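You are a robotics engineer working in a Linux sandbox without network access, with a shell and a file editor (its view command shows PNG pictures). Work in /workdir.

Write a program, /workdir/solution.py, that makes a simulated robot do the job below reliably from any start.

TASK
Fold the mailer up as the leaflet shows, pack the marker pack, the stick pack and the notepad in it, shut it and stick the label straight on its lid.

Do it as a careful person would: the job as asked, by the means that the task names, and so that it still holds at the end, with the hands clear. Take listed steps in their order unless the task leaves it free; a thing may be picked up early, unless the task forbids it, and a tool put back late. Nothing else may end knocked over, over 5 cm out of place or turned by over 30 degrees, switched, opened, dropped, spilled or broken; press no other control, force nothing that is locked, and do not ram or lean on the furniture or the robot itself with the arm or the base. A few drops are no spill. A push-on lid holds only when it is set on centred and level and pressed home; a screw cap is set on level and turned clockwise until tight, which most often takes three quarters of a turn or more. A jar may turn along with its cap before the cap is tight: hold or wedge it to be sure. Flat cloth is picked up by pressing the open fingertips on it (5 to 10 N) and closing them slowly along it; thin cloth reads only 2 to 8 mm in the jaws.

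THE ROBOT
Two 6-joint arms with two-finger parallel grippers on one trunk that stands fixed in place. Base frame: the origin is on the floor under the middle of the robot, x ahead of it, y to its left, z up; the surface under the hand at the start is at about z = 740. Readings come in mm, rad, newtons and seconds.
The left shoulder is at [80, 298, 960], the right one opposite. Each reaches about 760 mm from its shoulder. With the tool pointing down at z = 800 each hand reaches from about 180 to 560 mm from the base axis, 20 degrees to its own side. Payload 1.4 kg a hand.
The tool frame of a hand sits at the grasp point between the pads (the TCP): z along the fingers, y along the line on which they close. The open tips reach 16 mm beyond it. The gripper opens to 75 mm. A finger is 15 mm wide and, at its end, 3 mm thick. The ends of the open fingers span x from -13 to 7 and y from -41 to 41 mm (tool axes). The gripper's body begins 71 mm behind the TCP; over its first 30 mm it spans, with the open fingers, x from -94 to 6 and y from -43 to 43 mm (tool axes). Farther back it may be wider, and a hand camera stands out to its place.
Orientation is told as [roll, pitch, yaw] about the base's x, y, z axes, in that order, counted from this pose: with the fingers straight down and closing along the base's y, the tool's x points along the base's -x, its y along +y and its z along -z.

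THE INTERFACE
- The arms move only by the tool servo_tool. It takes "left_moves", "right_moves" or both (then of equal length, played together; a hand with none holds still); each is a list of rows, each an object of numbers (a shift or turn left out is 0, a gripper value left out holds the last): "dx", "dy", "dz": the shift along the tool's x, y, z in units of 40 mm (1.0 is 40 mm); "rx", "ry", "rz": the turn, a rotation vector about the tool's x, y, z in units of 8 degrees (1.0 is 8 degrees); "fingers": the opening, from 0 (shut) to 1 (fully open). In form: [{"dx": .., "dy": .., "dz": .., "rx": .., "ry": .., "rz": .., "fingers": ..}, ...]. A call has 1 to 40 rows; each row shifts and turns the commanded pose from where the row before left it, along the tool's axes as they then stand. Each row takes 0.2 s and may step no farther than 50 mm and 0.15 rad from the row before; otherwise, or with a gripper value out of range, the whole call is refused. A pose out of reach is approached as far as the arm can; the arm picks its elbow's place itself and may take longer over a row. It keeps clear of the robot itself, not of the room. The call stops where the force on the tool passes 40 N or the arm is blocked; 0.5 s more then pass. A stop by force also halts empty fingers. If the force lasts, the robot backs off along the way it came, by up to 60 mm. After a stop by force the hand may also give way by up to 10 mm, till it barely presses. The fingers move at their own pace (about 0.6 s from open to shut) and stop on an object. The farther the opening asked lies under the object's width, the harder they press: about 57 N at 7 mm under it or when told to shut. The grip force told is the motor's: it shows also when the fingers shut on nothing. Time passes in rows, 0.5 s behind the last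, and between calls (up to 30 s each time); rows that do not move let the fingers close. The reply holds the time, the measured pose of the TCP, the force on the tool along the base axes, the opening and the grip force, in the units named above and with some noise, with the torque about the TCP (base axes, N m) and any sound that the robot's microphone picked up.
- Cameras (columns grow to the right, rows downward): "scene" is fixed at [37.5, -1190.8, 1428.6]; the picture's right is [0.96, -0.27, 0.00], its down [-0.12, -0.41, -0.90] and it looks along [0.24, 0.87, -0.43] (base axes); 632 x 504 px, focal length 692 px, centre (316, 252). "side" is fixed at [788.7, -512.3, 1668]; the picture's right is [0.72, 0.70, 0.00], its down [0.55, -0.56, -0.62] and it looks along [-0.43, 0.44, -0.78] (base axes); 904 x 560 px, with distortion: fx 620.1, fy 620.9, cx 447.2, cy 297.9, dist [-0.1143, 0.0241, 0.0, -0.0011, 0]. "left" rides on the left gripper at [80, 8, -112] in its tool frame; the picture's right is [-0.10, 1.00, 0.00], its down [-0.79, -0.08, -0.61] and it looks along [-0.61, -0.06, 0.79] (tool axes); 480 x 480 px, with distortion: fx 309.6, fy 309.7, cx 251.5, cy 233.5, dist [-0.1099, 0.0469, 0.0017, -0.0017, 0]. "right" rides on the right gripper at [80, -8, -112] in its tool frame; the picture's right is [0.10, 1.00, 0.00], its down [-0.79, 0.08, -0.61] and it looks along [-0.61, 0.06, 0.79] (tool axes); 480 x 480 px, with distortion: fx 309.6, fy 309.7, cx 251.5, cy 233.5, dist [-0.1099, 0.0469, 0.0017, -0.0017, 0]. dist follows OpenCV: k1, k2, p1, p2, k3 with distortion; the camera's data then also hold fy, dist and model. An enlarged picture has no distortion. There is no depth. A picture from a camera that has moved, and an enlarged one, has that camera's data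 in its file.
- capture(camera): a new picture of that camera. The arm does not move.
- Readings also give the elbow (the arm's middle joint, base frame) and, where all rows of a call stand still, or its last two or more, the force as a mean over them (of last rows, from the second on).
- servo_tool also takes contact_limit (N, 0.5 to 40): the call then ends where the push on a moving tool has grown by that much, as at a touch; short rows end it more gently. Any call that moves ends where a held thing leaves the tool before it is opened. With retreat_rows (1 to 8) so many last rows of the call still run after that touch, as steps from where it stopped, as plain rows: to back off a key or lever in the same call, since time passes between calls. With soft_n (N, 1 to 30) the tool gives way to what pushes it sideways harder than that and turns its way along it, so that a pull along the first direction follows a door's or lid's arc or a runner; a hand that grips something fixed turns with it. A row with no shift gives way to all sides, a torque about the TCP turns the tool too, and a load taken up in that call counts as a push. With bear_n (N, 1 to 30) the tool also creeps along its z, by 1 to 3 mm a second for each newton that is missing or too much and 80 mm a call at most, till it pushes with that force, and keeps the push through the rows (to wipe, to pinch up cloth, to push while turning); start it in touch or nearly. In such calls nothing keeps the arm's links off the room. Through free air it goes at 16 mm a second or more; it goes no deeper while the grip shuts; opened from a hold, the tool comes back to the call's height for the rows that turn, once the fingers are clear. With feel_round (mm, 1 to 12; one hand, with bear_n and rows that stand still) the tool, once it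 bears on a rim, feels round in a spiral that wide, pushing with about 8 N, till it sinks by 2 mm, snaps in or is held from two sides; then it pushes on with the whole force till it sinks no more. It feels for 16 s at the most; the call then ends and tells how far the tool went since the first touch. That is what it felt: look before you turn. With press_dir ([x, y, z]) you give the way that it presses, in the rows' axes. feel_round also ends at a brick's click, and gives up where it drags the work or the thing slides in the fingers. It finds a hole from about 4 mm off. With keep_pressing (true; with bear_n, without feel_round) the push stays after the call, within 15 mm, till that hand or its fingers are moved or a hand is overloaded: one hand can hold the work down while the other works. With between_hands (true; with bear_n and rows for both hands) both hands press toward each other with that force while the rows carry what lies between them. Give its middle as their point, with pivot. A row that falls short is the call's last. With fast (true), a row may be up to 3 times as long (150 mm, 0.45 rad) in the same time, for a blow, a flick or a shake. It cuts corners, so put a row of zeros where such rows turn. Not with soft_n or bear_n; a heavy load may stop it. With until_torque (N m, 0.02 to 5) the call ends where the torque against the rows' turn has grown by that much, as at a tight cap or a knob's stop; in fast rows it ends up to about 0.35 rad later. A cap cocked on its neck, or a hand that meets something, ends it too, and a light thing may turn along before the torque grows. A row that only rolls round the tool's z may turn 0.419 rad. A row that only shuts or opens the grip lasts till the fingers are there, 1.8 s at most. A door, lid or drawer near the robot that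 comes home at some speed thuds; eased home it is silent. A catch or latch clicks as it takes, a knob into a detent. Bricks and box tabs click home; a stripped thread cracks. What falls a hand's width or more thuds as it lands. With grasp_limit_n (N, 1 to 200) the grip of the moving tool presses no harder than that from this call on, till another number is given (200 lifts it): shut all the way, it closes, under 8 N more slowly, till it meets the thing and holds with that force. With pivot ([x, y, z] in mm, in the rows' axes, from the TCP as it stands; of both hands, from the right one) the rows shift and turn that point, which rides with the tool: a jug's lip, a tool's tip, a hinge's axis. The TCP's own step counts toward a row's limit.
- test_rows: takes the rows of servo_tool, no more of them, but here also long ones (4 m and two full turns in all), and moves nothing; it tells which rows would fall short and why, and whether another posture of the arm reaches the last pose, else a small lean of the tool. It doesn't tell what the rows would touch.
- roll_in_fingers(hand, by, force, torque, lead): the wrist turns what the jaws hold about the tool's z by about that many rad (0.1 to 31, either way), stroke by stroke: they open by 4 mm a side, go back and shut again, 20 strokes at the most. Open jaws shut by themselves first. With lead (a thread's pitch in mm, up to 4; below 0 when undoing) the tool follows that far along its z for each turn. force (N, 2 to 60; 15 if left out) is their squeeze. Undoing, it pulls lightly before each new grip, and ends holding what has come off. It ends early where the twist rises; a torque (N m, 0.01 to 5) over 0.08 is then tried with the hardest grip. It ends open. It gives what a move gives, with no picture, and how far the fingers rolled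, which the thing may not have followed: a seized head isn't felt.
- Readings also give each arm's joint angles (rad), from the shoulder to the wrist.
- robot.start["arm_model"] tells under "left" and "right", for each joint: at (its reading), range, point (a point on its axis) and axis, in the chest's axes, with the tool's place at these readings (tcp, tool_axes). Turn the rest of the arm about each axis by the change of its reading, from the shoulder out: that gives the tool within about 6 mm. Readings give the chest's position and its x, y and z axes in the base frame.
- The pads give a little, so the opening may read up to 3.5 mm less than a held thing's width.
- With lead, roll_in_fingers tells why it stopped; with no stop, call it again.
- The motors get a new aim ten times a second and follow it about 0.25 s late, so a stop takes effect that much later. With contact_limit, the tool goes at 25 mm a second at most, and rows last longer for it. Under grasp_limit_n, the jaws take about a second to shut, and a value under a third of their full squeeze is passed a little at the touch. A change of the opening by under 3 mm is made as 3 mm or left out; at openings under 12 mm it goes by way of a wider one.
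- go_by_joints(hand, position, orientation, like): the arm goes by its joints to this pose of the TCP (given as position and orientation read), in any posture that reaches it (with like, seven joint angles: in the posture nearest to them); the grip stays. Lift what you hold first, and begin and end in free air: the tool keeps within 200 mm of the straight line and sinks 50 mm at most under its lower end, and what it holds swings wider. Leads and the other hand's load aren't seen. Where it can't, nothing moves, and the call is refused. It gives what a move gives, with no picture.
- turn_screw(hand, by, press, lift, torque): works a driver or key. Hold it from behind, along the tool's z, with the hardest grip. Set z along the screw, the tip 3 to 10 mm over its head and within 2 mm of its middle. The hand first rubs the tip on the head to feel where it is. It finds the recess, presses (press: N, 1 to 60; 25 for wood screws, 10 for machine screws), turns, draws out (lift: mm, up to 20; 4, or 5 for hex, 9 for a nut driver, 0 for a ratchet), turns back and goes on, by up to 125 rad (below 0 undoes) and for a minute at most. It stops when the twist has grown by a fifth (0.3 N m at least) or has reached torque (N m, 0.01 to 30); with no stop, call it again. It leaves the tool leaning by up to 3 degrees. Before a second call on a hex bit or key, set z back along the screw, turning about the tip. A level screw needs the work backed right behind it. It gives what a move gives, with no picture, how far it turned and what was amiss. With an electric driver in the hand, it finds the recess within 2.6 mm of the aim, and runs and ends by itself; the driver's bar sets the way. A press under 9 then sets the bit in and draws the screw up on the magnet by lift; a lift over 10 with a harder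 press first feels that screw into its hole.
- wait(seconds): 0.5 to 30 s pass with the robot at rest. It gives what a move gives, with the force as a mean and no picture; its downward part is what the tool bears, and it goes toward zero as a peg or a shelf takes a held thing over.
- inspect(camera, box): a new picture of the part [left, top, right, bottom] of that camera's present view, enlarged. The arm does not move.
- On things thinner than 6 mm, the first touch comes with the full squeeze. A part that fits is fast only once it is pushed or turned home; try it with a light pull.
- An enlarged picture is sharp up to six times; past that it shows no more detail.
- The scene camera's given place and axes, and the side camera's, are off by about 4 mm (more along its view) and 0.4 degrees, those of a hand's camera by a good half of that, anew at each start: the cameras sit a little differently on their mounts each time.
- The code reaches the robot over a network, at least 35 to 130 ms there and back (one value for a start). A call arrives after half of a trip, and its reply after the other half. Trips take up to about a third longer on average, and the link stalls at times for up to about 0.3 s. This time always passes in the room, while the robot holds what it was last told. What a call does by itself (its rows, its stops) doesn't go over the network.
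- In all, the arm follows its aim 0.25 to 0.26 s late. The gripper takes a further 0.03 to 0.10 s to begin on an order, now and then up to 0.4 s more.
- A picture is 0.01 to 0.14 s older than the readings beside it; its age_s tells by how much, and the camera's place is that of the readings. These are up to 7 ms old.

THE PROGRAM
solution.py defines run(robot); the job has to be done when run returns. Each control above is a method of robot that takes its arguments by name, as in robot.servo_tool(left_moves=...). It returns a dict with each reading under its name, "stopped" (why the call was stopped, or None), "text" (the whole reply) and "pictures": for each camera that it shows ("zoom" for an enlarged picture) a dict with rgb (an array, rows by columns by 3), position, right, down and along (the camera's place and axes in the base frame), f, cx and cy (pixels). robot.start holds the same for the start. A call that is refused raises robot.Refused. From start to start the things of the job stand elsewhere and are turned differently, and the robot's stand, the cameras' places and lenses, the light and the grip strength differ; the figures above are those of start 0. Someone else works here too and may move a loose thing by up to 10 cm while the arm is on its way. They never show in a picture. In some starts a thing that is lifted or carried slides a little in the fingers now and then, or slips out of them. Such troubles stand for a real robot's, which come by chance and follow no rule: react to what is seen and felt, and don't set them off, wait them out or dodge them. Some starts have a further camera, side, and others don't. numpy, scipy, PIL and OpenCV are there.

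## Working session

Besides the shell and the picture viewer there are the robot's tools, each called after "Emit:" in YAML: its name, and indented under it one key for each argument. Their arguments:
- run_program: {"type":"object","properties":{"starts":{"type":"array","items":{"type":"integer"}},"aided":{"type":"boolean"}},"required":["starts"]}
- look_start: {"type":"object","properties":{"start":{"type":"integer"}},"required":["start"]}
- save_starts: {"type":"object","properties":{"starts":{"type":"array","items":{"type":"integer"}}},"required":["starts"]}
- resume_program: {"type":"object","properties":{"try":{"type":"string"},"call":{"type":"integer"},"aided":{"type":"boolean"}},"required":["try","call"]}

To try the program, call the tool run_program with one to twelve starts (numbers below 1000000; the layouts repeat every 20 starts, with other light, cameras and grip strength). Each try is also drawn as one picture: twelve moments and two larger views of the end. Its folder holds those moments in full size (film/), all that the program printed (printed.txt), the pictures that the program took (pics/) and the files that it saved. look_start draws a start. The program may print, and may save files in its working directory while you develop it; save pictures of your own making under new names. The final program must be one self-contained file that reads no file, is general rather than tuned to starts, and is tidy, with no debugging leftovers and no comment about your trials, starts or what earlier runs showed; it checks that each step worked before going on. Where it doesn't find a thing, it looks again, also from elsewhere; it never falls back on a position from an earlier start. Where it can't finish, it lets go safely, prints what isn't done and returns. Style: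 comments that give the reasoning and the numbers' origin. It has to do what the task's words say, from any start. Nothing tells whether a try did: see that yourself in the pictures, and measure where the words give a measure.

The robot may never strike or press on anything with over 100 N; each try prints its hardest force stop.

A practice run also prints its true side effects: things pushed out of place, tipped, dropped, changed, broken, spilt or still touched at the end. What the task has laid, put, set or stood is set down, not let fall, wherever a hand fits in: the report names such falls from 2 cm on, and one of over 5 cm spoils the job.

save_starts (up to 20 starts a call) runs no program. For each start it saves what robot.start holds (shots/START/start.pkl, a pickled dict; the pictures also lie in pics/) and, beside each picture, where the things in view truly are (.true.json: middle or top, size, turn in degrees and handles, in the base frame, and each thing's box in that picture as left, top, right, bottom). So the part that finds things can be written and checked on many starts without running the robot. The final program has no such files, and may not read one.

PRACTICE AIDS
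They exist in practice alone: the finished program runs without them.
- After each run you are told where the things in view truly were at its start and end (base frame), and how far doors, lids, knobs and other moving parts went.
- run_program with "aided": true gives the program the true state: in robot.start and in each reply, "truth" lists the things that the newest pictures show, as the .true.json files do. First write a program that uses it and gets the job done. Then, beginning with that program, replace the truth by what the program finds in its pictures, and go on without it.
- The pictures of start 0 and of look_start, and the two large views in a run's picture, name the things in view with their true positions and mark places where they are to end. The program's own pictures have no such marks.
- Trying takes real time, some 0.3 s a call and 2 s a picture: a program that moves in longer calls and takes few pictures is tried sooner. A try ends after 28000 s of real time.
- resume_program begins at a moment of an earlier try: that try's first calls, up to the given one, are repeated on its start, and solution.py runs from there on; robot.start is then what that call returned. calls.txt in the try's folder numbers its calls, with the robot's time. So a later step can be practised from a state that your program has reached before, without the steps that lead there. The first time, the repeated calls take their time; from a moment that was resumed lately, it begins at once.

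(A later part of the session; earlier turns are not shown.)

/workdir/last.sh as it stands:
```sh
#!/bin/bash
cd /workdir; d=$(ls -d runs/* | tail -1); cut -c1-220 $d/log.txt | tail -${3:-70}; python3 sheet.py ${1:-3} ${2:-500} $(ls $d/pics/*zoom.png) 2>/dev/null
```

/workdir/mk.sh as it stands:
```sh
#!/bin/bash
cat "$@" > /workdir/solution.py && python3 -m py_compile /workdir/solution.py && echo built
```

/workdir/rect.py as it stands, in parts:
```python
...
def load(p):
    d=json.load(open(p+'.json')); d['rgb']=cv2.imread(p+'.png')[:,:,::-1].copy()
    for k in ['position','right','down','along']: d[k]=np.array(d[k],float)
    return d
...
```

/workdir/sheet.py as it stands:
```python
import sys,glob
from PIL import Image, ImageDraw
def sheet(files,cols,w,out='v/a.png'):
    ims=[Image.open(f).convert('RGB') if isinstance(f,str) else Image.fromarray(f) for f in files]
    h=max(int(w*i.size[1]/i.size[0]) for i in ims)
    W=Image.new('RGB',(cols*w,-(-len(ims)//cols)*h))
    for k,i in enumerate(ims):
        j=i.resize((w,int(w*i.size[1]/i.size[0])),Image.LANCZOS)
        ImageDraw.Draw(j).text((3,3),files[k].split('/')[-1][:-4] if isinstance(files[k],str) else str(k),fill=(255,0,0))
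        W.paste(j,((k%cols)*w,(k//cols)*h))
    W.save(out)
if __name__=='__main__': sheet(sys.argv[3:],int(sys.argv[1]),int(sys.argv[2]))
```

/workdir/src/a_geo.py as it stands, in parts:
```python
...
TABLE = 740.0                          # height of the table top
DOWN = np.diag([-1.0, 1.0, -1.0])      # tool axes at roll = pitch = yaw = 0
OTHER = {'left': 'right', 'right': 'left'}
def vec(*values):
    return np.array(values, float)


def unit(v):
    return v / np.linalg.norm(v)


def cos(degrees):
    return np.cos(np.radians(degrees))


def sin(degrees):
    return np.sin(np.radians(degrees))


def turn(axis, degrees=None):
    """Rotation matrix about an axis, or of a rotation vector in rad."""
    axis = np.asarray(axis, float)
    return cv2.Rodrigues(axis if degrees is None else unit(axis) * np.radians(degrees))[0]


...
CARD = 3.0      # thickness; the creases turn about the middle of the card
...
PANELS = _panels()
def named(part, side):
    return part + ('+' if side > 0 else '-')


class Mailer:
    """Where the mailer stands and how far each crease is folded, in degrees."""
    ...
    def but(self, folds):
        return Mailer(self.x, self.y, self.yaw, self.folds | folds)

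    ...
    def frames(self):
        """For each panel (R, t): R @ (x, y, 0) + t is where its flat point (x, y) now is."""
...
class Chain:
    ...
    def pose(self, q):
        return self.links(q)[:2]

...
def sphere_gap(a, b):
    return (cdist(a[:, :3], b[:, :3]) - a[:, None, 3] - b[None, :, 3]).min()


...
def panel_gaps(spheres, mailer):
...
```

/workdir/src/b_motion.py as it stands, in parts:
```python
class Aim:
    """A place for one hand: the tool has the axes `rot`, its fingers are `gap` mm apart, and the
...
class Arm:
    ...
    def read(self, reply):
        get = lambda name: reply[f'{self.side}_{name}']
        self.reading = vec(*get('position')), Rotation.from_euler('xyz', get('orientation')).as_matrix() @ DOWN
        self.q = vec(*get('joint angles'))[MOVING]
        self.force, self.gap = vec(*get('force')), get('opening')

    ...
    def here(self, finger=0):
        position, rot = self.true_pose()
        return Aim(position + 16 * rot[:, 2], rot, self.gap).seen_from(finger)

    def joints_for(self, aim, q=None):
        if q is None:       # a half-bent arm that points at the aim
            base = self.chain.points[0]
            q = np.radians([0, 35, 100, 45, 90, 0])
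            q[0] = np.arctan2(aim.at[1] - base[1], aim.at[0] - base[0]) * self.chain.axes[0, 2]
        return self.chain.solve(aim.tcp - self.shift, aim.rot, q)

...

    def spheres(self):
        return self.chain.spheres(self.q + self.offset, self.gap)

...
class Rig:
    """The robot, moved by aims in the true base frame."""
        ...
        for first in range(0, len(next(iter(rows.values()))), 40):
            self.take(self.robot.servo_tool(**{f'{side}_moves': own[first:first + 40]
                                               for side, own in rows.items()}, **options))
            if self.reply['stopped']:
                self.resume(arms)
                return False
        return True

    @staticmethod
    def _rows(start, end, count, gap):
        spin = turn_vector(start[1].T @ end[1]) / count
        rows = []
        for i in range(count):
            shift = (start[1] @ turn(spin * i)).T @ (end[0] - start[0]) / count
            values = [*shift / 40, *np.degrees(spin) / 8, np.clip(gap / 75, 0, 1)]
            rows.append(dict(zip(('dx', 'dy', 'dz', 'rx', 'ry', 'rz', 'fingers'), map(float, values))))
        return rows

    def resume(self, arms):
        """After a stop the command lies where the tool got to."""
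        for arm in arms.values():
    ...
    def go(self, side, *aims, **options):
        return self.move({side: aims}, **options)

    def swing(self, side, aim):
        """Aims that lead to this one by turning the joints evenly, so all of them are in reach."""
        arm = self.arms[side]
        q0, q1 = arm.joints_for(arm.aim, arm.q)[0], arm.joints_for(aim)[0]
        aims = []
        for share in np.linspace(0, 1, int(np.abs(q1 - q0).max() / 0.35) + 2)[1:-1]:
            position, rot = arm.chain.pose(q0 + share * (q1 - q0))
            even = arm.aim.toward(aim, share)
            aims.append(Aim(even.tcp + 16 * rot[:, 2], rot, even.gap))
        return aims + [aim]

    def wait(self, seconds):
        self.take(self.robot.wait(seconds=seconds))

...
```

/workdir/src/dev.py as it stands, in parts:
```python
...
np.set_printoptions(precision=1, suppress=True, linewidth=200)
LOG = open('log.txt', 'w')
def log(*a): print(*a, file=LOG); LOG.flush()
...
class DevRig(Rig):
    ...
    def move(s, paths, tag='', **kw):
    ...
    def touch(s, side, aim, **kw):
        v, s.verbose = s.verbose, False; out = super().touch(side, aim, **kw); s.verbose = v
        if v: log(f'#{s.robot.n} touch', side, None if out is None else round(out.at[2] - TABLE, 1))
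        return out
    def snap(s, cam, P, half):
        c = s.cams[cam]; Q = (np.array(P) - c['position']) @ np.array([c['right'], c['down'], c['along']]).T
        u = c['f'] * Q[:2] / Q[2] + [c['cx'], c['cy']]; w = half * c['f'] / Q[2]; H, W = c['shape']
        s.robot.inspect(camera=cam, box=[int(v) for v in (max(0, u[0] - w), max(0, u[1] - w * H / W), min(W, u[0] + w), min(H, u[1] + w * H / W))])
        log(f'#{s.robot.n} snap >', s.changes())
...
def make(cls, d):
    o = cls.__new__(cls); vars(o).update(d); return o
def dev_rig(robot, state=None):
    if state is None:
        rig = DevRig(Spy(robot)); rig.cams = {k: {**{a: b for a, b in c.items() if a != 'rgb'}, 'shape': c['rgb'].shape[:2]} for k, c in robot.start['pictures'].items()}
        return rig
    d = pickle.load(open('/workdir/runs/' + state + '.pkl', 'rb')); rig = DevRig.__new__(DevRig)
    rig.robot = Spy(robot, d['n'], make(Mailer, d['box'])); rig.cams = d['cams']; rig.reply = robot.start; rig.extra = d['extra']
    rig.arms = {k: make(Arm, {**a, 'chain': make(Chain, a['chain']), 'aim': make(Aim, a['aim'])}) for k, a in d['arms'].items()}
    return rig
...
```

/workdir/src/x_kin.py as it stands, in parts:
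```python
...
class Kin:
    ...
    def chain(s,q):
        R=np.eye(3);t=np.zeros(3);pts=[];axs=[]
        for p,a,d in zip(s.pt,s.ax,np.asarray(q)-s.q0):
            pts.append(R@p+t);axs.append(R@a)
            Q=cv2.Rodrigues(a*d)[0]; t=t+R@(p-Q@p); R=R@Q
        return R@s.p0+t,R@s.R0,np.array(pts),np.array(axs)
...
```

View /workdir/v/a.png

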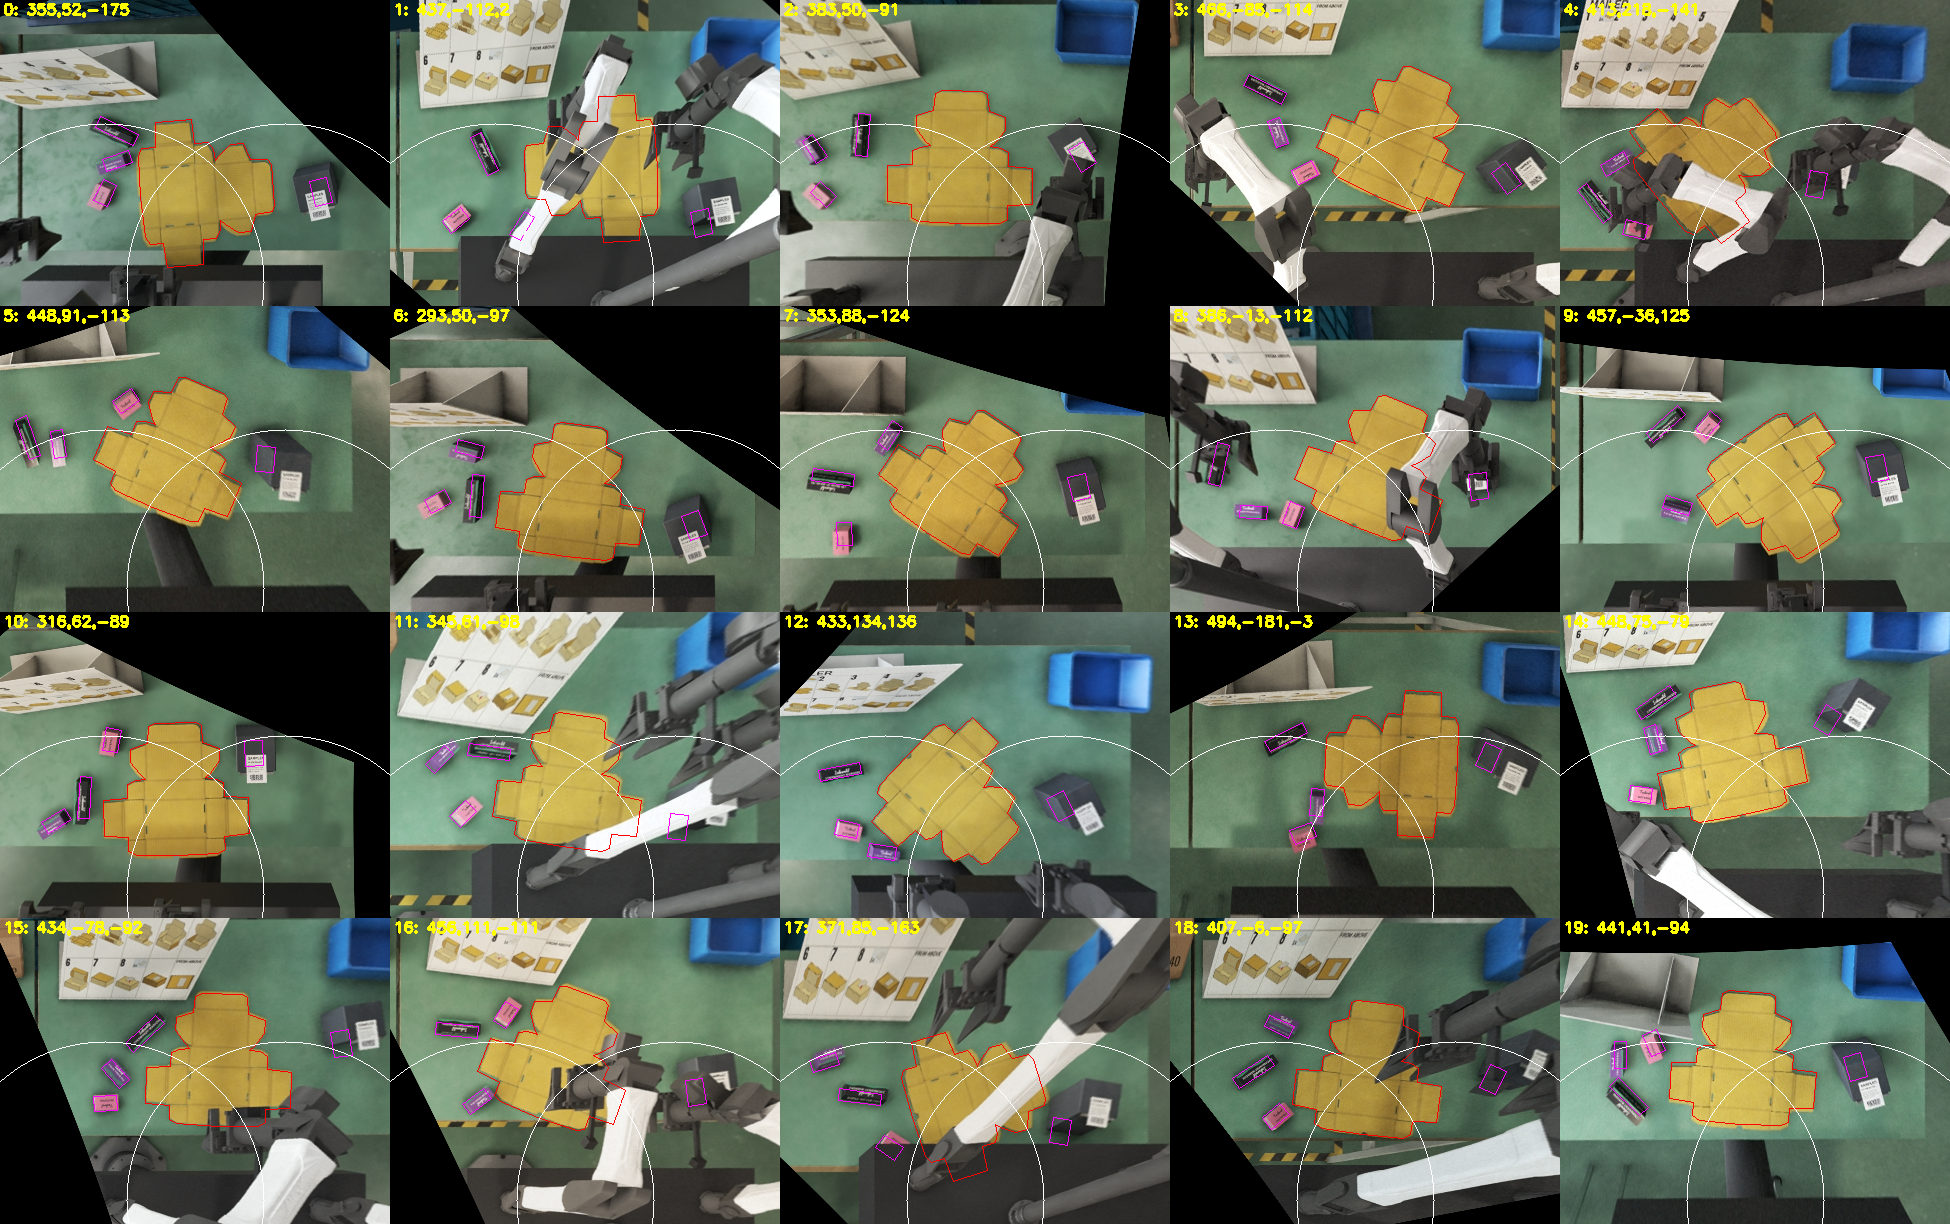

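```bash
cd /workdir
cat > src/c_room.py <<'E'


# ------------------------------------------------------- finding room to move

CHEST = (130, 370, 870, 930)      # the plate that carries the arms: front, half width, bottom, top


def tool_axes(closing, pointing):
    z = unit(pointing)
    y = unit(closing - z * (closing @ z))
    return np.column_stack([np.cross(y, z), y, z])


def leaning(toward, degrees):
    """A direction that points down and leans by so many degrees toward a level one."""
    return sin(degrees) * toward - cos(degrees) * Z


class Room:
    """What stands on the table, and ways for an arm between it."""

    def __init__(self, rig):
        self.rig = rig
        self.box = None
        self.things = {}        # name -> spheres

    def gap(self, spheres, boxes, others=()):
        """The least distance of an arm from the table, the chest, the things, the mailer in each
        of these states and other spheres. The robot keeps its own parts 20 mm apart."""
        x, y, z, r = spheres.T
        hand = z < TABLE + 300
        chest = np.linalg.norm(np.maximum(0, [x - CHEST[0], abs(y) - CHEST[1], CHEST[2] - z, z - CHEST[3]]), axis=0) - r
        gaps = [(z - r).min() - TABLE, chest[:-12].min()]
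        if hand.any():
            gaps += [min(panel_gaps(spheres[hand], box).values()) for box in boxes]
            gaps += [sphere_gap(spheres[hand], thing) for thing in self.things.values()]
        return min(gaps + [sphere_gap(spheres, other) - 12 for other in others])

    def clearance(self, side, aims, boxes=(), others=(), touching=45):
        """The least gap at these aims, the last mm of the fingers aside; -inf out of reach."""
        room = self.rig.arms[side].room(aims)
        if room is None:
            return -np.inf
        poses = [aim for aim in aims for _ in range(1 + aim.push.any())]
        return min(self.gap(spheres[(spheres[:, :3] - aim.at) @ aim.rot[:, 2] < -touching] if touching else spheres,
                            boxes, others) for aim, spheres in zip(poses, room))

    def park(self, side, gap=None):
        """A place out to the hand's own side, above all that stands on the table."""
        arm = self.rig.arms[side]
        return Aim((290, 330 if side == 'left' else -330, TABLE + 170), DOWN, arm.aim.gap if gap is None else gap)

    def travel(self, side, goal, margin=14):
        """Takes a hand through free air to a goal: straight, over the top or by way of its own
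        side, whichever comes first with that margin, or else has the most room."""
        arm, other = self.rig.arms[side], self.rig.arms[OTHER[side]]
        start, park = arm.aim.but(push=0 * Z), self.park(side, goal.gap)
        up = lambda aim, height: aim.but(max(0, TABLE + height - aim.at[2]) * Z)
        front = lambda aim: aim.but(-60 * X + 30 * Z)
        ways = [[], [up(start, 90), up(goal, 90)], [up(start, 150), up(goal, 150)], [front(start), front(goal)],
                [park], [up(start, 130), park, up(goal, 130)], [front(start), park, front(goal)],
                [up(start, 270), up(goal, 270)], [park, up(goal, 270)], [up(start, 270), park]]
        others, best = [other.spheres()], (-np.inf, None)
        ends = min(margin, *[self.clearance(side, [aim], [self.box], others, 0) - 2 for aim in (start, goal)])
        for way in ways:
            path = [aim for a, b in zip([start] + way, way + [goal]) for aim in arm.between(a, b)]
            room = self.clearance(side, path, [self.box], others, 0)
            if room > best[0] or best[1] is None:
                best = room, path
            if room >= ends:
                break
        self.travelled = best[0], ways.index(way)
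        return self.rig.move({side: best[1]})
E
python3 - <<'E'
s=open('src/b_motion.py').read()
i=s.index('    def swing(self'); j=s.index('    def wait(self')
s=s[:i]+s[j:]
s=s.replace('''    def spheres(self):
''','''    def between(self, start, goal):
        """Aims up to a goal, at most 30 mm apart. The tool turns as it does when the joints turn
        evenly, so it never passes the end of the wrist's range."""
        q0, q1 = self.joints_for(start)[0], self.joints_for(goal)[0]
        count = int(max(np.abs(q1 - q0).max() / 0.13, np.linalg.norm(goal.tcp - start.tcp) / 30)) + 1
        aims = []
        for share in np.arange(1, count) / count:
            rot = self.chain.pose(q0 + share * (q1 - q0))[1]
            aims.append(Aim(start.tcp + share * (goal.tcp - start.tcp) + 16 * rot[:, 2], rot,
                            start.gap + share * (goal.gap - start.gap)))
        return aims + [goal]

    def spheres(self):
''')
open('src/b_motion.py','w').write(s)
E
cat > src/e_fold.py <<'E'


# ------------------------------------------------------------------- folding

HAND = {-1: 'left', 1: 'right'}       # the hand on each side of the mailer's x
SETTING = 8                           # seconds that a crease takes to set while it is held


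class Crease:
    """The crease of a panel where it now lies: `out` points along the unfolded panel and `up` is
    the side that it folds to. `along` picks a place on the crease, as on the flat blank."""

    def __init__(self, box, name, along):
        parent, point, axis, _ = PANELS[name]
        rot, shift = box.frames()[parent]
        self.origin = rot @ (vec(*point, 0) * (1 - abs(axis)) + along * abs(axis)) + shift
        self.axis, self.up = rot @ axis, rot[:, 2]
        self.out = np.cross(self.up, self.axis)

    def radial(self, angle):
        return cos(angle) * self.out + sin(angle) * self.up

    def at(self, angle, radius):
        return self.origin + radius * self.radial(angle)

    def force(self, angle, inward, onward=0.0):
        return onward * self.radial(angle + 90) - inward * self.radial(angle)

    def angle(self, point):
        return np.degrees(np.arctan2((point - self.origin) @ self.up, (point - self.origin) @ self.out))

    def radius(self, point):
        return np.linalg.norm(np.cross(point - self.origin, self.axis))


class Folder:
    def __init__(self, rig, room):
        self.rig, self.room = rig, room
        self.holding = {}

    @property
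    def box(self):
        return self.room.box

    def best(self, side, plans, boxes=(), others=()):
        """Of several lists of aims for one job, the one with the most room."""
        rooms = [self.room.clearance(side, plan, boxes, others) for plan in plans]
        return plans[int(np.argmax(rooms))], max(rooms)

    def hold(self, side, spots, work, boxes=(), force=24, sideways=0 * Z):
        """Presses the mailer on the table with shut fingers at one of these spots, leaning away
        from the aims `work` of the other hand."""
        box, arm = self.box, self.rig.arms[side]
        others = [np.vstack(self.rig.arms[OTHER[side]].room(work))]
        choices = []
        for spot, (lean, way), camera in itertools.product(
                spots, [(0, 0), *itertools.product((20, 35, 48), range(0, 360, 45))], range(180, 361, 45)):
            rot = box.axes @ turn(vec(sin(way), -cos(way), 0), lean) @ turn(Z, camera - 180) @ DOWN
            aim = Aim(box.at(*spot, CARD), rot, push=sideways - force * Z)
            choices.append((min(self.room.clearance(side, [aim], [box, *boxes], others), 25) - lean / 10, aim))
        self.held_room, aim = max(choices, key=lambda choice: choice[0])
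        aim = aim.but(push=0 * Z)
        self.room.travel(side, aim.but(25 * Z))
        # Height is known to about 5 mm and the arm gives 1 mm for 2.5 N: get there in steps.
        for push in (6, force, force):
            self.rig.go(side, aim.but(push=-push * Z), step=15)
            aim = aim.but(np.clip((arm.force[2] - push) / 2.5, -3, 4) * Z)
        self.holding[side] = aim.but(push=-force * Z)

    def let_go(self, side):
        aim = self.holding.pop(side)
        self.rig.go(side, aim.but(push=0 * Z), aim.but(30 * Z, push=0 * Z), step=20)

    def pad(self, crease, lean, finger):
        """Tool axes that turn the pad of one finger toward the crease, the tip ahead."""
        return tool_axes(finger * crease.out, leaning(-crease.out, lean))

    def peel_path(self, crease, length, push, finger, floor=0.0):
        rot = self.pad(crease, 6, finger)
        at = lambda angle, radius, *force: Aim(crease.at(angle, radius) + (floor - CARD / 2) * Z, rot, 75, finger,
                                               crease.force(angle, *force))
        top = 28
        return [at(0, length + 10, 0), at(0, length, min(push, 8), -6), at(0, length, push, -5), at(0, length, push),
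                at(top / 2, length, push, 3), at(top, length, push, 3)]

    def fold_path(self, crease, length, start, end, finger):
        """Wedges the pad under the raised edge, which rides 12 mm above the tip, and goes on with
        the tip on the panel's face."""
        aims = []
        for angle in [start, *range(int(start) + 12, end, 14), end]:
            rot = self.pad(crease, np.interp(angle, (60, 120), (24, 10)), finger)
            at = crease.at(angle, length) + 12 * rot[:, 2] if angle < 66 else crease.at(angle, length - 14)
            at[2] = max(at[2], TABLE + 3)
            aims.append(Aim(at + CARD / 2 * crease.radial(angle - 90), rot, np.interp(angle, (90, 140), (75, 55)), finger,
                            crease.force(angle, np.interp(angle, (30, 65), (3, 0)), 2)))
        return [aims[0].but(15 * crease.out, push=0 * Z)] + aims

    def peel(self, side, path, crease, length, against=0.0):
        """Lifts an edge off the table by the friction of a pad that pushes against it."""
        rig, arm, holder = self.rig, self.rig.arms[side], OTHER[side]
        self.room.travel(side, path[0].but(20 * Z))
        floor = rig.touch(side, path[0].but(5 * Z), force=7)
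        if floor is None:
            return False
        path = [aim.but(floor.at - path[0].at) for aim in path]
        held = self.holding[holder]
        rig.go(side, path[1], step=8)
        rig.move({side: path[2], holder: held.but(push=held.push + against * crease.out)}, step=10)
        rig.go(side, *path[3:], step=10)
        lifted = crease.radius(arm.here(path[0].finger).at) > length - 14
        if lifted:
            rig.wait(3)
        rig.move({side: [path[-1].but(12 * crease.out, push=0 * Z), path[0].but(12 * crease.out + 12 * Z)], holder: held}, step=20)
        return lifted
E
cat > exp.py <<'E'
def setup(robot,state=None):
    rig=dev_rig(robot,state); room=Room(rig); room.box=rig.robot.box.but({}); F=Folder(rig,room)
    if state: F.holding={k:make(Aim,v) for k,v in rig.extra['holding'].items()}
    def look(pic=False,P=(0,0,40),half=260,cam='side'):
        if pic: rig.snap(cam,rig.robot.box.at(*P),half)
        room.box=rig.robot.box.but({}); return room.box
    def save(n): rig.save(n,holding={k:vars(v) for k,v in F.holding.items()})
    return rig,room,F,look,save
E
cp exp.py src/dev2.py
cat > mkx.sh <<'E'
#!/bin/bash
cd /workdir; ./mk.sh src/a_geo.py src/b_motion.py src/c_room.py src/e_fold.py src/dev.py src/dev2.py ${1:-exp.py}
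E
cat > exp.py <<'E'
def run(robot):
    rig,room,F,look,save=setup(robot); T=rig.robot.box
    for s in ('left','right'): room.travel(s,room.park(s))
    for sg in (1,-1):
        side=HAND[sg]; name=named('back ear',sg); box=look(True)
        c=Crease(box,name,90)
        t=time.process_time()
        plan,g=F.best(side,[F.peel_path(c,60,6,f)+F.fold_path(c,60,12,155,f) for f in (1,-1)]); f=plan[0].finger
        F.hold(OTHER[side],[(-50*sg,45)],plan); log('room',g,F.held_room,time.process_time()-t)
        ok=F.peel(side,F.peel_path(c,60,6,f),c,60); box=look(); log('peel',ok)
        c=Crease(box,name,90); p=F.fold_path(c,60,box.folds[name],155,f)
        rig.go(side,*p,step=15); rig.wait(8)
        rig.go(side,*[a.but(push=0*Z) for a in p[:-7:-1]],p[-6].but(40*Z,push=0*Z),step=20)
        F.let_go(OTHER[side]); room.box=look(); room.travel(side,room.park(side))
    look(True); save('a')
E
./mkx.sh
```

```text
built
```

Emit:
run_program:
  starts: [19]
  aided: true

```text
start 19: the program crashed; ended at 5 s after 3 calls; force stops 0; side effects: none; picture: runs/028_start19/film.png
truly, at the start (base frame, mm): mailer middle [441.0, 41.0, 741.0], turned -94.0 degrees; marker pack middle [404.0, 420.0, 750.0], turned 45.0 degrees; mailer inside top [445.0, 41.0, 743.0], turned -94.0 degrees; stick pack middle [544.0, 448.0, 750.0], turned 0.0 degrees; notepad middle [583.0, 337.0, 749.0], turned 23.0 degrees; label middle [503.0, -336.0, 815.0], turned -74.0 degrees; mailer right front ear middle [337.0, -81.0, 741.0], turned to -0.0 degrees (shut 90.0, open 0.0); mailer front wall middle [345.0, 48.0, 741.0], turned to 0.0 degrees (shut 90.0, open 0.0); mailer right outer wall middle [432.0, -95.0, 741.0], turned to 0.0 degrees (shut 90.0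, open 0.0); mailer right wall top middle [429.0, -131.0, 741.0], turned to 0.0 degrees (shut 90.0, open 0.0); mailer right inner wall middle [427.0, -166.0, 741.0], turned to 0.0 degrees (shut 90.0, open 0.0); mailer left front ear middle [355.0, 176.0, 741.0], turned to -0.0 degrees (shut 90.0, open 0.0); mailer right back ear middle [527.0, -94.0, 741.0], turned to 0.0 degrees (shut 90.0, open 0.0); mailer back wall middle [538.0, 34.0, 741.0], turned to -0.0 degrees (shut 90.0, open 0.0); mailer left outer wall middle [451.0, 177.0, 741.0], turned to 0.0 degrees (shut 90.0, open 0.0); mailer left wall top middle [453.0, 212.0, 741.0], turned to 0.0 degrees (shut 90.0, open 0.0)
truly, at the end (base frame, mm): mailer middle [441.0, 41.0, 741.0], turned -94.0 degrees; marker pack middle [404.0, 420.0, 750.0], turned 45.0 degrees; mailer inside top [445.0, 41.0, 743.0], turned -94.0 degrees; stick pack middle [544.0, 448.0, 750.0], turned 0.0 degrees; notepad middle [583.0, 337.0, 749.0], turned 23.0 degrees; label middle [503.0, -336.0, 815.0], turned -74.0 degrees; mailer left front ear middle [355.0, 176.0, 741.0], turned to -0.0 degrees (shut 90.0, open 0.0); mailer left inner wall middle [456.0, 248.0, 741.0], turned to 0.0 degrees (shut 90.0, open 0.0); mailer left wall top middle [453.0, 212.0, 741.0], turned to 0.0 degrees (shut 90.0, open 0.0); mailer right inner wall middle [427.0, -166.0, 741.0], turned to 0.0 degrees (shut 90.0, open 0.0); mailer left outer wall middle [451.0, 177.0, 741.0], turned to 0.0 degrees (shut 90.0, open 0.0); label feeder middle [542.0, -325.0, 777.0], turned -74.0 degrees; mailer right wall top middle [429.0, -131.0, 741.0], turned to 0.0 degrees (shut 90.0, open 0.0); mailer right front ear middle [337.0, -81.0, 741.0], turned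 to -0.0 degrees (shut 90.0, open 0.0); mailer right outer wall middle [432.0, -95.0, 741.0], turned to 0.0 degrees (shut 90.0, open 0.0); mailer front wall middle [345.0, 48.0, 741.0], turned to 0.0 degrees (shut 90.0, open 0.0)
truly, parts that move: mailer right front ear turns from 90 (shut) to 0 (open) degrees: -0 at the start, -0 to -0 on the way, -0 at the end; mailer front wall turns from 90 (shut) to 0 (open) degrees: 0 at the start, 0 to 0 on the way, 0 at the end; mailer right outer wall turns from 90 (shut) to 0 (open) degrees: 0 at the start, 0 to 0 on the way, 0 at the end; mailer right wall top turns from 90 (shut) to 0 (open) degrees: 0 at the start, 0 to 0 on the way, 0 at the end; mailer right inner wall turns from 90 (shut) to 0 (open) degrees: 0 at the start, 0 to 0 on the way, 0 at the end; mailer left front ear turns from 90 (shut) to 0 (open) degrees: -0 at the start, -0 to -0 on the way, -0 at the end; mailer right back ear turns from 90 (shut) to 0 (open) degrees: 0 at the start, 0 to 0 on the way, 0 at the end; mailer back wall turns from 90 (shut) to 0 (open) degrees: -0 at the start, -0 to -0 on the way, -0 at the end
Traceback (most recent call last):
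  File "solution.py", line 693, in run
    F.hold(OTHER[side],[(-50*sg,45)],plan); log('room',g,F.held_room,time.process_time()-t)
    ~~~~~~^^^^^^^^^^^^^^^^^^^^^^^^^^^^^^^^
  File "solution.py", line 531, in hold
    others = [np.vstack(self.rig.arms[OTHER[side]].room(work))]
              ~~~~~~~~~^^^^^^^^^^^^^^^^^^^^^^^^^^^^^^^^^^^^^^^
TypeError: arrays to stack must be passed as a "sequence" type such as list or tuple.
```

```bash
cd /workdir && ./last.sh
```

```text
#1  l(-279,-174,170) e(-2,-3,0) F(-1,0,1) o75    > at=(441,41,-94,0)
#2  r(378,-125,170) e(-3,-1,0) F(0,-1,1) o75    > 
#3 snap > 
```

```bash
cd /workdir && cat >> src/e_fold.py <<'E'

    def press(self, aims, force):
        """Brings fingertips that stand over the card down on it with this force. The height is
        known to about 5 mm and an arm gives 1 mm for 2.5 N, so that goes in steps."""
        for push in (min(6, force), force, force):
            self.rig.move({side: aim.but(push=-push * Z) for side, aim in aims.items()}, step=15)
            aims = {side: aim.but(np.clip((self.rig.arms[side].force[2] - push) / 2.5, -3, 4) * Z)
                    for side, aim in aims.items()}
        self.holding |= {side: aim.but(push=-force * Z) for side, aim in aims.items()}

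    def slide(self, poses, spots):
        """Slides the blank through these poses under a fingertip of each hand."""
        rig, force = self.rig, 10
        rot = turn(Y, -15) @ DOWN
        aims = {side: Aim(self.box.at(*spot, CARD), rot) for side, spot in spots.items()}
        for side, aim in aims.items():
            self.room.travel(side, aim.but(25 * Z))
        self.press(aims, force)
        paths = {}
        for side, spot in spots.items():
            held = self.holding[side]
            shifts = [pose.at(*spot) - self.box.at(*spot) for pose in poses]
            ways = np.diff([0 * Z] + shifts, axis=0)
            paths[side] = [held.but(shift, push=held.push + 0.3 * force * way / max(np.linalg.norm(way), 3))
                           for shift, way in zip(shifts, ways)]
            self.holding[side] = paths[side][-1]
        rig.move(paths, step=15)
        self.let_go(*spots)
E
python3 - <<'E'
s=open('src/e_fold.py').read()
i=s.index("        # Height is known"); j=s.index("    def pad(")
s=s[:i]+'''        self.press({side: aim}, force)

    def let_go(self, *sides):
        aims = {side: self.holding.pop(side).but(push=0 * Z) for side in sides}
        self.rig.move({side: [aim.but(4 * Z), aim.but(30 * Z)] for side, aim in aims.items()}, step=20)

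'''+s[j:]
open('src/e_fold.py','w').write(s)
E
cat > off.py <<'E'
import pickle,sys,os,types
for f in ('a_geo','b_motion','c_room','e_fold'): exec(open(f'/workdir/src/{f}.py').read())
exec(open('/workdir/src/dev.py').read().replace("open('log.txt', 'w')","sys.stdout"))
START=pickle.load(open('/workdir/shots/19/start.pkl','rb'))
rig=Rig(types.SimpleNamespace(start=START)); room=Room(rig); F=Folder(rig,room)
E
cat > t1.py <<'E'
from off import *
for cx in (300,340,370,400,430):
  row=[]
  for cy in (-60,0,60):
    box=room.box=Mailer(cx,cy,-90); c=Crease(box,'back ear+',90)
    row.append([round(max(-99,room.clearance('right',p))) for p in (F.peel_path(c,60,6,1),F.fold_path(c,60,12,155,1))])
    c=Crease(box,'front',-25)
    row.append([round(max(-99,room.clearance('left',p))) for p in (F.peel_path(c,64,14,-1),F.fold_path(c,64,12,138,-1))])
    c=Crease(box,'outer+',0)
    row.append([round(max(-99,room.clearance('right',p))) for p in (F.peel_path(c,136,6,1),)])
  print(cx,row)
print(F.peel_path(Crease(box,'back ear+',90),60,6,1)[0].rot)
E
python3 t1.py
```

```text
300 [[-99, -99], [15, -36], [-99], [-99, -99], [15, -36], [-99], [-99, -99], [15, -36], [-99]]
340 [[-99, -99], [36, -2], [-99], [-99, -99], [36, -2], [-99], [-99, -99], [36, -2], [-99]]
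370 [[-99, -99], [36, 28], [-99], [-99, -99], [36, 28], [-99], [-99, -99], [36, 28], [-99]]
400 [[-99, -99], [36, 33], [-99], [-99, -99], [36, 33], [-99], [-99, -99], [36, 33], [-99]]
430 [[-99, -99], [36, 33], [-99], [-99, -99], [36, 33], [-99], [-99, -99], [36, 33], [-99]]
[[ 1.   0.  -0. ]
 [ 0.  -1.   0.1]
 [-0.  -0.1 -1. ]]
```

```bash
cd /workdir && sed -i 's/,60,6,1)/,60,6,-1)/; s/155,1)/155,-1)/; s/136,6,1)/136,6,-1)/' t1.py && python3 t1.py | head -5
```

```text
300 [[36, 32], [15, -36], [36], [36, 32], [15, -36], [36], [36, 32], [15, -36], [36]]
340 [[36, 32], [36, -2], [36], [36, 32], [36, -2], [36], [36, 32], [36, -2], [36]]
370 [[36, 32], [36, 28], [36], [36, 32], [36, 28], [36], [36, 32], [36, 28], [36]]
400 [[36, 32], [36, 33], [36], [36, 32], [36, 33], [36], [36, -99], [36, 33], [36]]
430 [[36, 32], [36, 33], [36], [36, -99], [36, 33], [36], [-99, -99], [36, 33], [36]]
```

```bash
cd /workdir && cat >> src/e_fold.py <<'E'

    def twist_path(self, crease, radius, angles, slant, finger):
        """The jaws hold a panel at this radius and turn it. They point along the crease, downward,
        slanted toward the crease by so many degrees."""
        along = crease.axis * -np.sign(crease.axis[2] or 1)
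        aims = []
        for angle in angles:
            rot = tool_axes(finger * crease.radial(angle + 90), cos(slant) * along - sin(slant) * crease.radial(angle))
            aims.append(Aim(crease.at(angle, radius) + 16 * rot[:, 2], rot, -10))
        return aims
E
cat > exp.py <<'E'
def run(robot):
    rig,room,F,look,save=setup(robot); T=rig.robot.box
    for s in ('left','right'): room.travel(s,room.park(s))
    b=look(); F.slide([Mailer(b.x+(380-b.x)*k,b.y*(1-k),b.yaw+(-90-b.yaw)*k) for k in (.33,.66,1)],{'left':(-130,-20),'right':(130,-20)})
    for s in ('left','right'): room.travel(s,room.park(s))
    look(True); save('a')
    for sg in (1,-1):
        side=HAND[sg]; name=named('back ear',sg); box=look(True)
        c=Crease(box,name,90)
        t=time.process_time()
        plan,g=F.best(side,[F.peel_path(c,60,6,f)+F.fold_path(c,60,12,155,f) for f in (1,-1)]); f=plan[0].finger
        F.hold(OTHER[side],[(-50*sg,45)],plan); log('room',g,F.held_room,time.process_time()-t)
        ok=F.peel(side,F.peel_path(c,60,6,f),c,60); box=look(); log('peel',ok)
        c=Crease(box,name,90); p=F.fold_path(c,60,box.folds[name],155,f)
        rig.go(side,*p,step=15); rig.wait(8)
        rig.go(side,*[a.but(push=0*Z) for a in p[:-7:-1]],p[-6].but(40*Z,push=0*Z),step=20)
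        F.let_go(OTHER[side]); room.box=look(); room.travel(side,room.park(side))
    look(True); save('b')
E
./mkx.sh
```

```text
built
```

Emit:
run_program:
  starts: [19]
  aided: true

```text
start 19: the program ran to its end; ended at 107 s after 59 calls; force stops 0; side effects: none; picture: runs/029_start19/film.png
truly, at the start (base frame, mm): mailer middle [441.0, 41.0, 741.0], turned -94.0 degrees; marker pack middle [404.0, 420.0, 750.0], turned 45.0 degrees; mailer inside top [445.0, 41.0, 743.0], turned -94.0 degrees; stick pack middle [544.0, 448.0, 750.0], turned 0.0 degrees; notepad middle [583.0, 337.0, 749.0], turned 23.0 degrees; label middle [503.0, -336.0, 815.0], turned -74.0 degrees; mailer right front ear middle [337.0, -81.0, 741.0], turned to -0.0 degrees (shut 90.0, open 0.0); mailer front wall middle [345.0, 48.0, 741.0], turned to 0.0 degrees (shut 90.0, open 0.0); mailer right outer wall middle [432.0, -95.0, 741.0], turned to 0.0 degrees (shut 90.0, open 0.0); mailer right wall top middle [429.0, -131.0, 741.0], turned to 0.0 degrees (shut 90.0, open 0.0); mailer right inner wall middle [427.0, -166.0, 741.0], turned to 0.0 degrees (shut 90.0, open 0.0); mailer left front ear middle [355.0, 176.0, 741.0], turned to -0.0 degrees (shut 90.0, open 0.0); mailer right back ear middle [527.0, -94.0, 741.0], turned to 0.0 degrees (shut 90.0, open 0.0); mailer back wall middle [538.0, 34.0, 741.0], turned to -0.0 degrees (shut 90.0, open 0.0); mailer left outer wall middle [451.0, 177.0, 741.0], turned to 0.0 degrees (shut 90.0, open 0.0); mailer left wall top middle [453.0, 212.0, 741.0], turned to 0.0 degrees (shut 90.0, open 0.0)
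truly, at the end (base frame, mm): mailer middle [396.0, 8.0, 742.0], turned -92.0 degrees; marker pack middle [404.0, 420.0, 750.0], turned 45.0 degrees; mailer inside top [400.0, 8.0, 743.0], turned -92.0 degrees; stick pack middle [544.0, 448.0, 750.0], turned 0.0 degrees; notepad middle [583.0, 337.0, 749.0], turned 23.0 degrees; label middle [503.0, -336.0, 815.0], turned -74.0 degrees; mailer right back ear middle [489.0, -93.0, 770.0], turned to 92.4 degrees (shut 90.0, open 0.0); mailer back wall middle [493.0, 6.0, 742.0], turned to -0.0 degrees (shut 90.0, open 0.0); mailer right outer wall middle [393.0, -128.0, 742.0], turned to 0.0 degrees (shut 90.0, open 0.0); mailer right wall top middle [392.0, -164.0, 742.0], turned to 0.1 degrees (shut 90.0, open 0.0); mailer front wall middle [300.0, 11.0, 742.0], turned to 0.0 degrees (shut 90.0, open 0.0); mailer right front ear middle [298.0, -118.0, 742.0], turned to 0.0 degrees (shut 90.0, open 0.0); mailer right inner wall middle [391.0, -199.0, 742.0], turned to 0.0 degrees (shut 90.0, open 0.0); mailer left back ear middle [494.0, 105.0, 770.0], turned to 90.4 degrees (shut 90.0, open 0.0); mailer lid middle [588.0, 3.0, 742.0], turned to 0.0 degrees (shut 90.0, open 0.0); mailer right lid wing middle [586.0, -113.0, 742.0], turned to 0.0 degrees (shut 90.0, open 0.0)
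truly, parts that move: mailer right front ear turns from 90 (shut) to 0 (open) degrees: -0 at the start, -0 to -0 on the way, 0 at the end; mailer front wall turns from 90 (shut) to 0 (open) degrees: 0 at the start, 0 to 0 on the way, 0 at the end; mailer right outer wall turns from 90 (shut) to 0 (open) degrees: 0 at the start, 0 to 0 on the way, 0 at the end; mailer right wall top turns from 90 (shut) to 0 (open) degrees: 0 at the start, 0 to 0.1 on the way, 0.1 at the end; mailer right inner wall turns from 90 (shut) to 0 (open) degrees: 0 at the start, 0 to 0 on the way, 0 at the end; mailer left front ear turns from 90 (shut) to 0 (open) degrees: -0 at the start, -0 to -0 on the way, 0 at the end; mailer right back ear turns from 90 (shut) to 0 (open) degrees: 0 at the start, 0 to 155.2 on the way, 92.4 at the end; mailer back wall turns from 90 (shut) to 0 (open) degrees: -0 at the start, -0 to -0 on the way, -0 at the end
```

```bash
cd /workdir && ./last.sh
```

```text
#1  l(-279,-174,170) e(-2,-3,0) F(-1,0,1) o75    > at=(441,41,-94,0)
#2  r(378,-125,170) e(-3,-1,0) F(0,-1,1) o75    > 
#3  l(-132,-25,29) e(-2,-5,1) F(-1,-3,1) o0    > 
#4  r(131,-25,30) e(1,-5,2) F(2,-3,2) o0    > 
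#5  l(-132,-28,4) e(-2,-8,1) F(-1,-3,11) o0 r(134,-28,3) e(4,-8,0) F(0,0,10) o0    > 
#6  l(-132,-28,4) e(-2,-8,-1) F(-1,-1,11) o0 r(135,-28,3) e(5,-8,-2) F(0,-3,12) o0    > 
#7  l(-132,-28,4) e(-2,-8,-1) F(0,0,12) o0 r(135,-28,3) e(5,-8,-2) F(2,-3,10) o0    > 
#8  l(-124,-38,5) e(-4,4,-1) F(-3,5,11) o0 r(140,-35,3) e(0,-1,-2) F(-4,3,8) o0    > at=(398,9,-92,0)
#9  l(-121,-37,34) e(-1,3,-2) F(0,0,-2) o0 r(137,-30,33) e(-3,2,-3) F(0,-1,-2) o0    > at=(396,8,-92,0)
#10  l(-319,-114,167) e(-1,3,-3) F(0,0,-2) o0    > 
#11  r(343,-90,167) e(1,4,-3) F(0,0,-2) o0    > 
#12 snap > 
=== saved a at call 12: [396,8,-92] 
#13 snap > 
#14  l(-53,41,29) e(-3,-4,1) F(-2,-2,1) o0    > 
#15  l(-56,35,5) e(-6,-10,2) F(-3,-5,18) o0    > 
#16  l(-59,30,1) e(-9,-15,-6) F(-2,-3,26) o0    > 
#17  l(-59,30,1) e(-9,-15,-6) F(-1,-2,27) o0    > 
room 31.8000755960652 18.74292908859117 1.697803915
#18  r(169,95,22) e(-2,5,2) F(2,-5,0) o75    > 
#25 touch right -0.8
#26  r(155,89,-1) e(-6,-1,0) F(6,-6,4) o75    > 
#27  r(154,89,-1) e(-6,-1,0) F(5,-3,6) o75 l(-58,30,1) e(-8,-15,-7) F(-1,1,24) o0    > 
#28  r(149,89,24) e(-5,-1,-3) F(7,2,-1) o75    > backE+=23
#30  r(180,86,9) e(-3,-4,-2) F(-3,6,-1) o75 l(-58,30,2) e(-8,-15,-7) F(-2,0,23) o0    > backE+=8
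peel True
#31  r(55,90,23) e(-4,0,1) F(5,-6,2) o55    > backE+=155
#33  r(100,93,84) e(-2,3,-4) F(-1,1,-2) o75    > backE+=92
#34  l(-50,48,38) e(0,3,-1) F(0,1,-1) o0    > 
#35  r(336,-90,168) e(-5,4,-2) F(0,3,1) o75    > 
#36 snap > 
#37  r(55,42,31) e(5,-3,3) F(-1,1,0) o0 HANDS4  right hand out of reach, approached as far as the arm can: row 13 (row 13: the arm would m > 
#38  r(60,32,2) e(10,-13,-1) F(0,-1,8) o0    > 
#39  r(62,30,-2) e(12,-15,-5) F(1,-2,24) o0    > 
#40  r(62,30,-2) e(12,-15,-5) F(1,-3,24) o0    > 
room 31.80011009291252 6.635996686061816 1.5324120799999998
#41  l(-171,93,22) e(-1,3,2) F(-2,-6,1) o75    > 
#48 touch left 0.1
#49  l(-154,90,0) e(7,0,0) F(-5,-5,4) o75    > 
#50  l(-154,90,0) e(7,0,0) F(-4,-2,5) o75 r(63,30,-2) e(13,-15,-6) F(1,-2,24) o0    > 
#51  l(-148,91,26) e(6,1,-2) F(-5,1,-2) o75    > backE-=24
#53  l(-182,86,11) e(1,-4,-1) F(1,7,-2) o75 r(63,30,-2) e(13,-15,-6) F(0,-1,24) o0    > backE-=8
peel True
#54  l(-58,91,23) e(2,1,1) F(-3,-7,1) o55    > backE-=152
#56  l(-104,94,83) e(-2,4,-4) F(1,2,-2) o75    > backE-=90
#57  r(52,44,33) e(2,-1,-1) F(0,0,-3) o0    > 
#58  l(-316,-113,169) e(2,4,-1) F(-1,3,0) o75    > 
#59 snap > 
=== saved b at call 59: [396,8,-92] backE+=92 backE-=90
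```

```bash
cd /workdir && python3 - <<'E'
s=open('src/e_fold.py').read()
s=s.replace('''        for push in (min(6, force), force, force):
            self.rig.move({side: aim.but(push=-push * Z) for side, aim in aims.items()}, step=15)
            aims = {side: aim.but(np.clip((self.rig.arms[side].force[2] - push) / 2.5, -3, 4) * Z)
                    for side, aim in aims.items()}
''','''        self.rig.move({side: aim.but(-3 * Z) for side, aim in aims.items()}, step=15)
        for _ in range(2):
            self.rig.move({side: aim.but(push=-force * Z) for side, aim in aims.items()}, step=15)
            aims = {side: aim.but(np.clip((self.rig.arms[side].force[2] - force) / 2.5, -4, 4) * Z)
                    for side, aim in aims.items()}
''')
s=s.replace("        self.holding = {}\n","        self.holding = room.holding\n")
open('src/e_fold.py','w').write(s)
s=open('src/c_room.py').read()
s=s.replace('''        self.things = {}        # name -> spheres
''','''        self.things = {}        # name -> spheres
        self.holding = {}       # side -> the aim at which that hand holds the mailer
''')
s=s.replace("def travel(self, side, goal, margin=14):","def travel(self, side, goal, margin=14, make_way=True):")
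s=s.replace('''        others, best = [other.spheres()], (-np.inf, None)
''','''        if make_way and other.side not in self.holding and self.in_way(other, arm, arm.between(start, goal)):
            self.travel(other.side, self.park(other.side), make_way=False)
        others, best = [other.spheres()], (-np.inf, None)
''')
s=s.replace('''    def travel(self''','''    @staticmethod
    def in_way(idle, arm, aims):
        return any(sphere_gap(arm.chain.spheres(arm.joints_for(aim)[0], aim.gap), idle.spheres()) < 30 for aim in aims)

    def travel(self''')
open('src/c_room.py','w').write(s)
s=open('src/dev2.py').read()
s=s.replace("F.holding={k:make(Aim,v) for k,v in rig.extra['holding'].items()}","F.holding.update({k:make(Aim,v) for k,v in rig.extra['holding'].items()})")
open('src/dev2.py','w').write(s)
E
cat > t1.py <<'E'
from off import *
for cx,cy,yaw in ((380,0,-90),(396,8,-92),(380,-50,-90),(380,0,-75)):
  box=room.box=Mailer(cx,cy,yaw,{'front':80,'back ear+':90,'back ear-':90})
  for sg in (1,-1):
    c=Crease(box,named('front ear',sg),-108)
    for side in OTHER:
      for f in (1,-1):
       for sl in (0,):
        ok=[a for a in range(0,166,5) if rig.arms[side].room(F.twist_path(c,40,[a],sl,f))]
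        print(cx,cy,yaw,sg,side,f,sl,ok[:1],ok[-1:],len(ok))
E
python3 t1.py
```

```text
380 0 -90 1 left 1 0 [0] [150] 27
380 0 -90 1 left -1 0 [95] [165] 15
380 0 -90 1 right 1 0 [5] [165] 33
380 0 -90 1 right -1 0 [0] [65] 14
380 0 -90 -1 left 1 0 [0] [65] 14
380 0 -90 -1 left -1 0 [5] [165] 33
380 0 -90 -1 right 1 0 [95] [165] 15
380 0 -90 -1 right -1 0 [0] [150] 27
396 8 -92 1 left 1 0 [0] [155] 32
396 8 -92 1 left -1 0 [100] [165] 14
396 8 -92 1 right 1 0 [5] [165] 33
396 8 -92 1 right -1 0 [0] [65] 14
396 8 -92 -1 left 1 0 [0] [60] 13
396 8 -92 -1 left -1 0 [0] [165] 34
396 8 -92 -1 right 1 0 [95] [165] 15
396 8 -92 -1 right -1 0 [75] [150] 16
380 -50 -90 1 left 1 0 [95] [150] 12
380 -50 -90 1 left -1 0 [95] [165] 15
380 -50 -90 1 right 1 0 [0] [165] 34
380 -50 -90 1 right -1 0 [0] [55] 12
380 -50 -90 -1 left 1 0 [0] [70] 15
380 -50 -90 -1 left -1 0 [10] [165] 32
380 -50 -90 -1 right 1 0 [100] [165] 14
380 -50 -90 -1 right -1 0 [0] [155] 32
380 0 -75 1 left 1 0 [80] [135] 12
380 0 -75 1 left -1 0 [85] [165] 17
380 0 -75 1 right 1 0 [0] [165] 34
380 0 -75 1 right -1 0 [0] [45] 10
380 0 -75 -1 left 1 0 [0] [85] 18
380 0 -75 -1 left -1 0 [25] [165] 29
380 0 -75 -1 right 1 0 [110] [165] 12
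380 0 -75 -1 right -1 0 [0] [165] 34
```

```bash
cd /workdir && cat > exp.py <<'E'
def run(robot):
    rig,room,F,look,save=setup(robot,'029_start19/state_b'); T=rig.robot.box; L,R='left','right'
    box=look(); x=-25; c=Crease(box,'front',x)
    F.hold(R,[(15,20),(15,45),(40,30)],F.peel_path(c,64,14,-1)+F.fold_path(c,64,12,138,-1),force=26,sideways=8*c.out); log('room',F.held_room)
    for k in range(3):
        ok=F.peel(L,F.peel_path(c,64,14,-1),c,64,9); box=look(); log('peel',ok); c=Crease(box,'front',x)
        if box.folds['front']>5: break
    p=F.fold_path(c,64,box.folds['front'],140,-1)
    rig.go(L,*p[:6],step=15); rig.go(L,*p[6:],step=15); rig.wait(8); look(True)
    rig.go(L,*[a.but(push=0*Z,gap=60) for a in p[:-7:-1]],p[-6].but(50*Z,push=0*Z,gap=60),step=20)
    F.let_go(R); look(); room.travel(L,room.park(L)); look(True); save('c')
    for sg in (1,-1):
        side=HAND[sg]; name=named('front ear',sg); box=look()
        c=Crease(box,name,-108); p=F.twist_path(c,40,range(20,161,14),0,sg)
        F.hold(OTHER[side],[(-60*sg,30),(-140*sg,0)],p,force=18); log('room',F.held_room)
        room.travel(side,p[0].but(-45*p[0].rot[:,2],gap=70)); rig.go(side,p[0].but(gap=70),step=20)
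        rig.go(side,p[0],grasp_limit_n=25); look(True,(100*sg,-60,50),130)
        rig.go(side,*p[1:6],step=20); rig.go(side,*p[6:],step=20); rig.wait(8); look(True,(100*sg,-60,50),130)
        rig.go(side,*p[:-7:-1],step=20); rig.go(side,p[-6].but(gap=30)); rig.go(side,p[-6].but(-45*p[0].rot[:,2],gap=30))
        F.let_go(OTHER[side]); look(); room.travel(side,room.park(side))
    look(True); save('d')
E
./mkx.sh
```

```text
built
```

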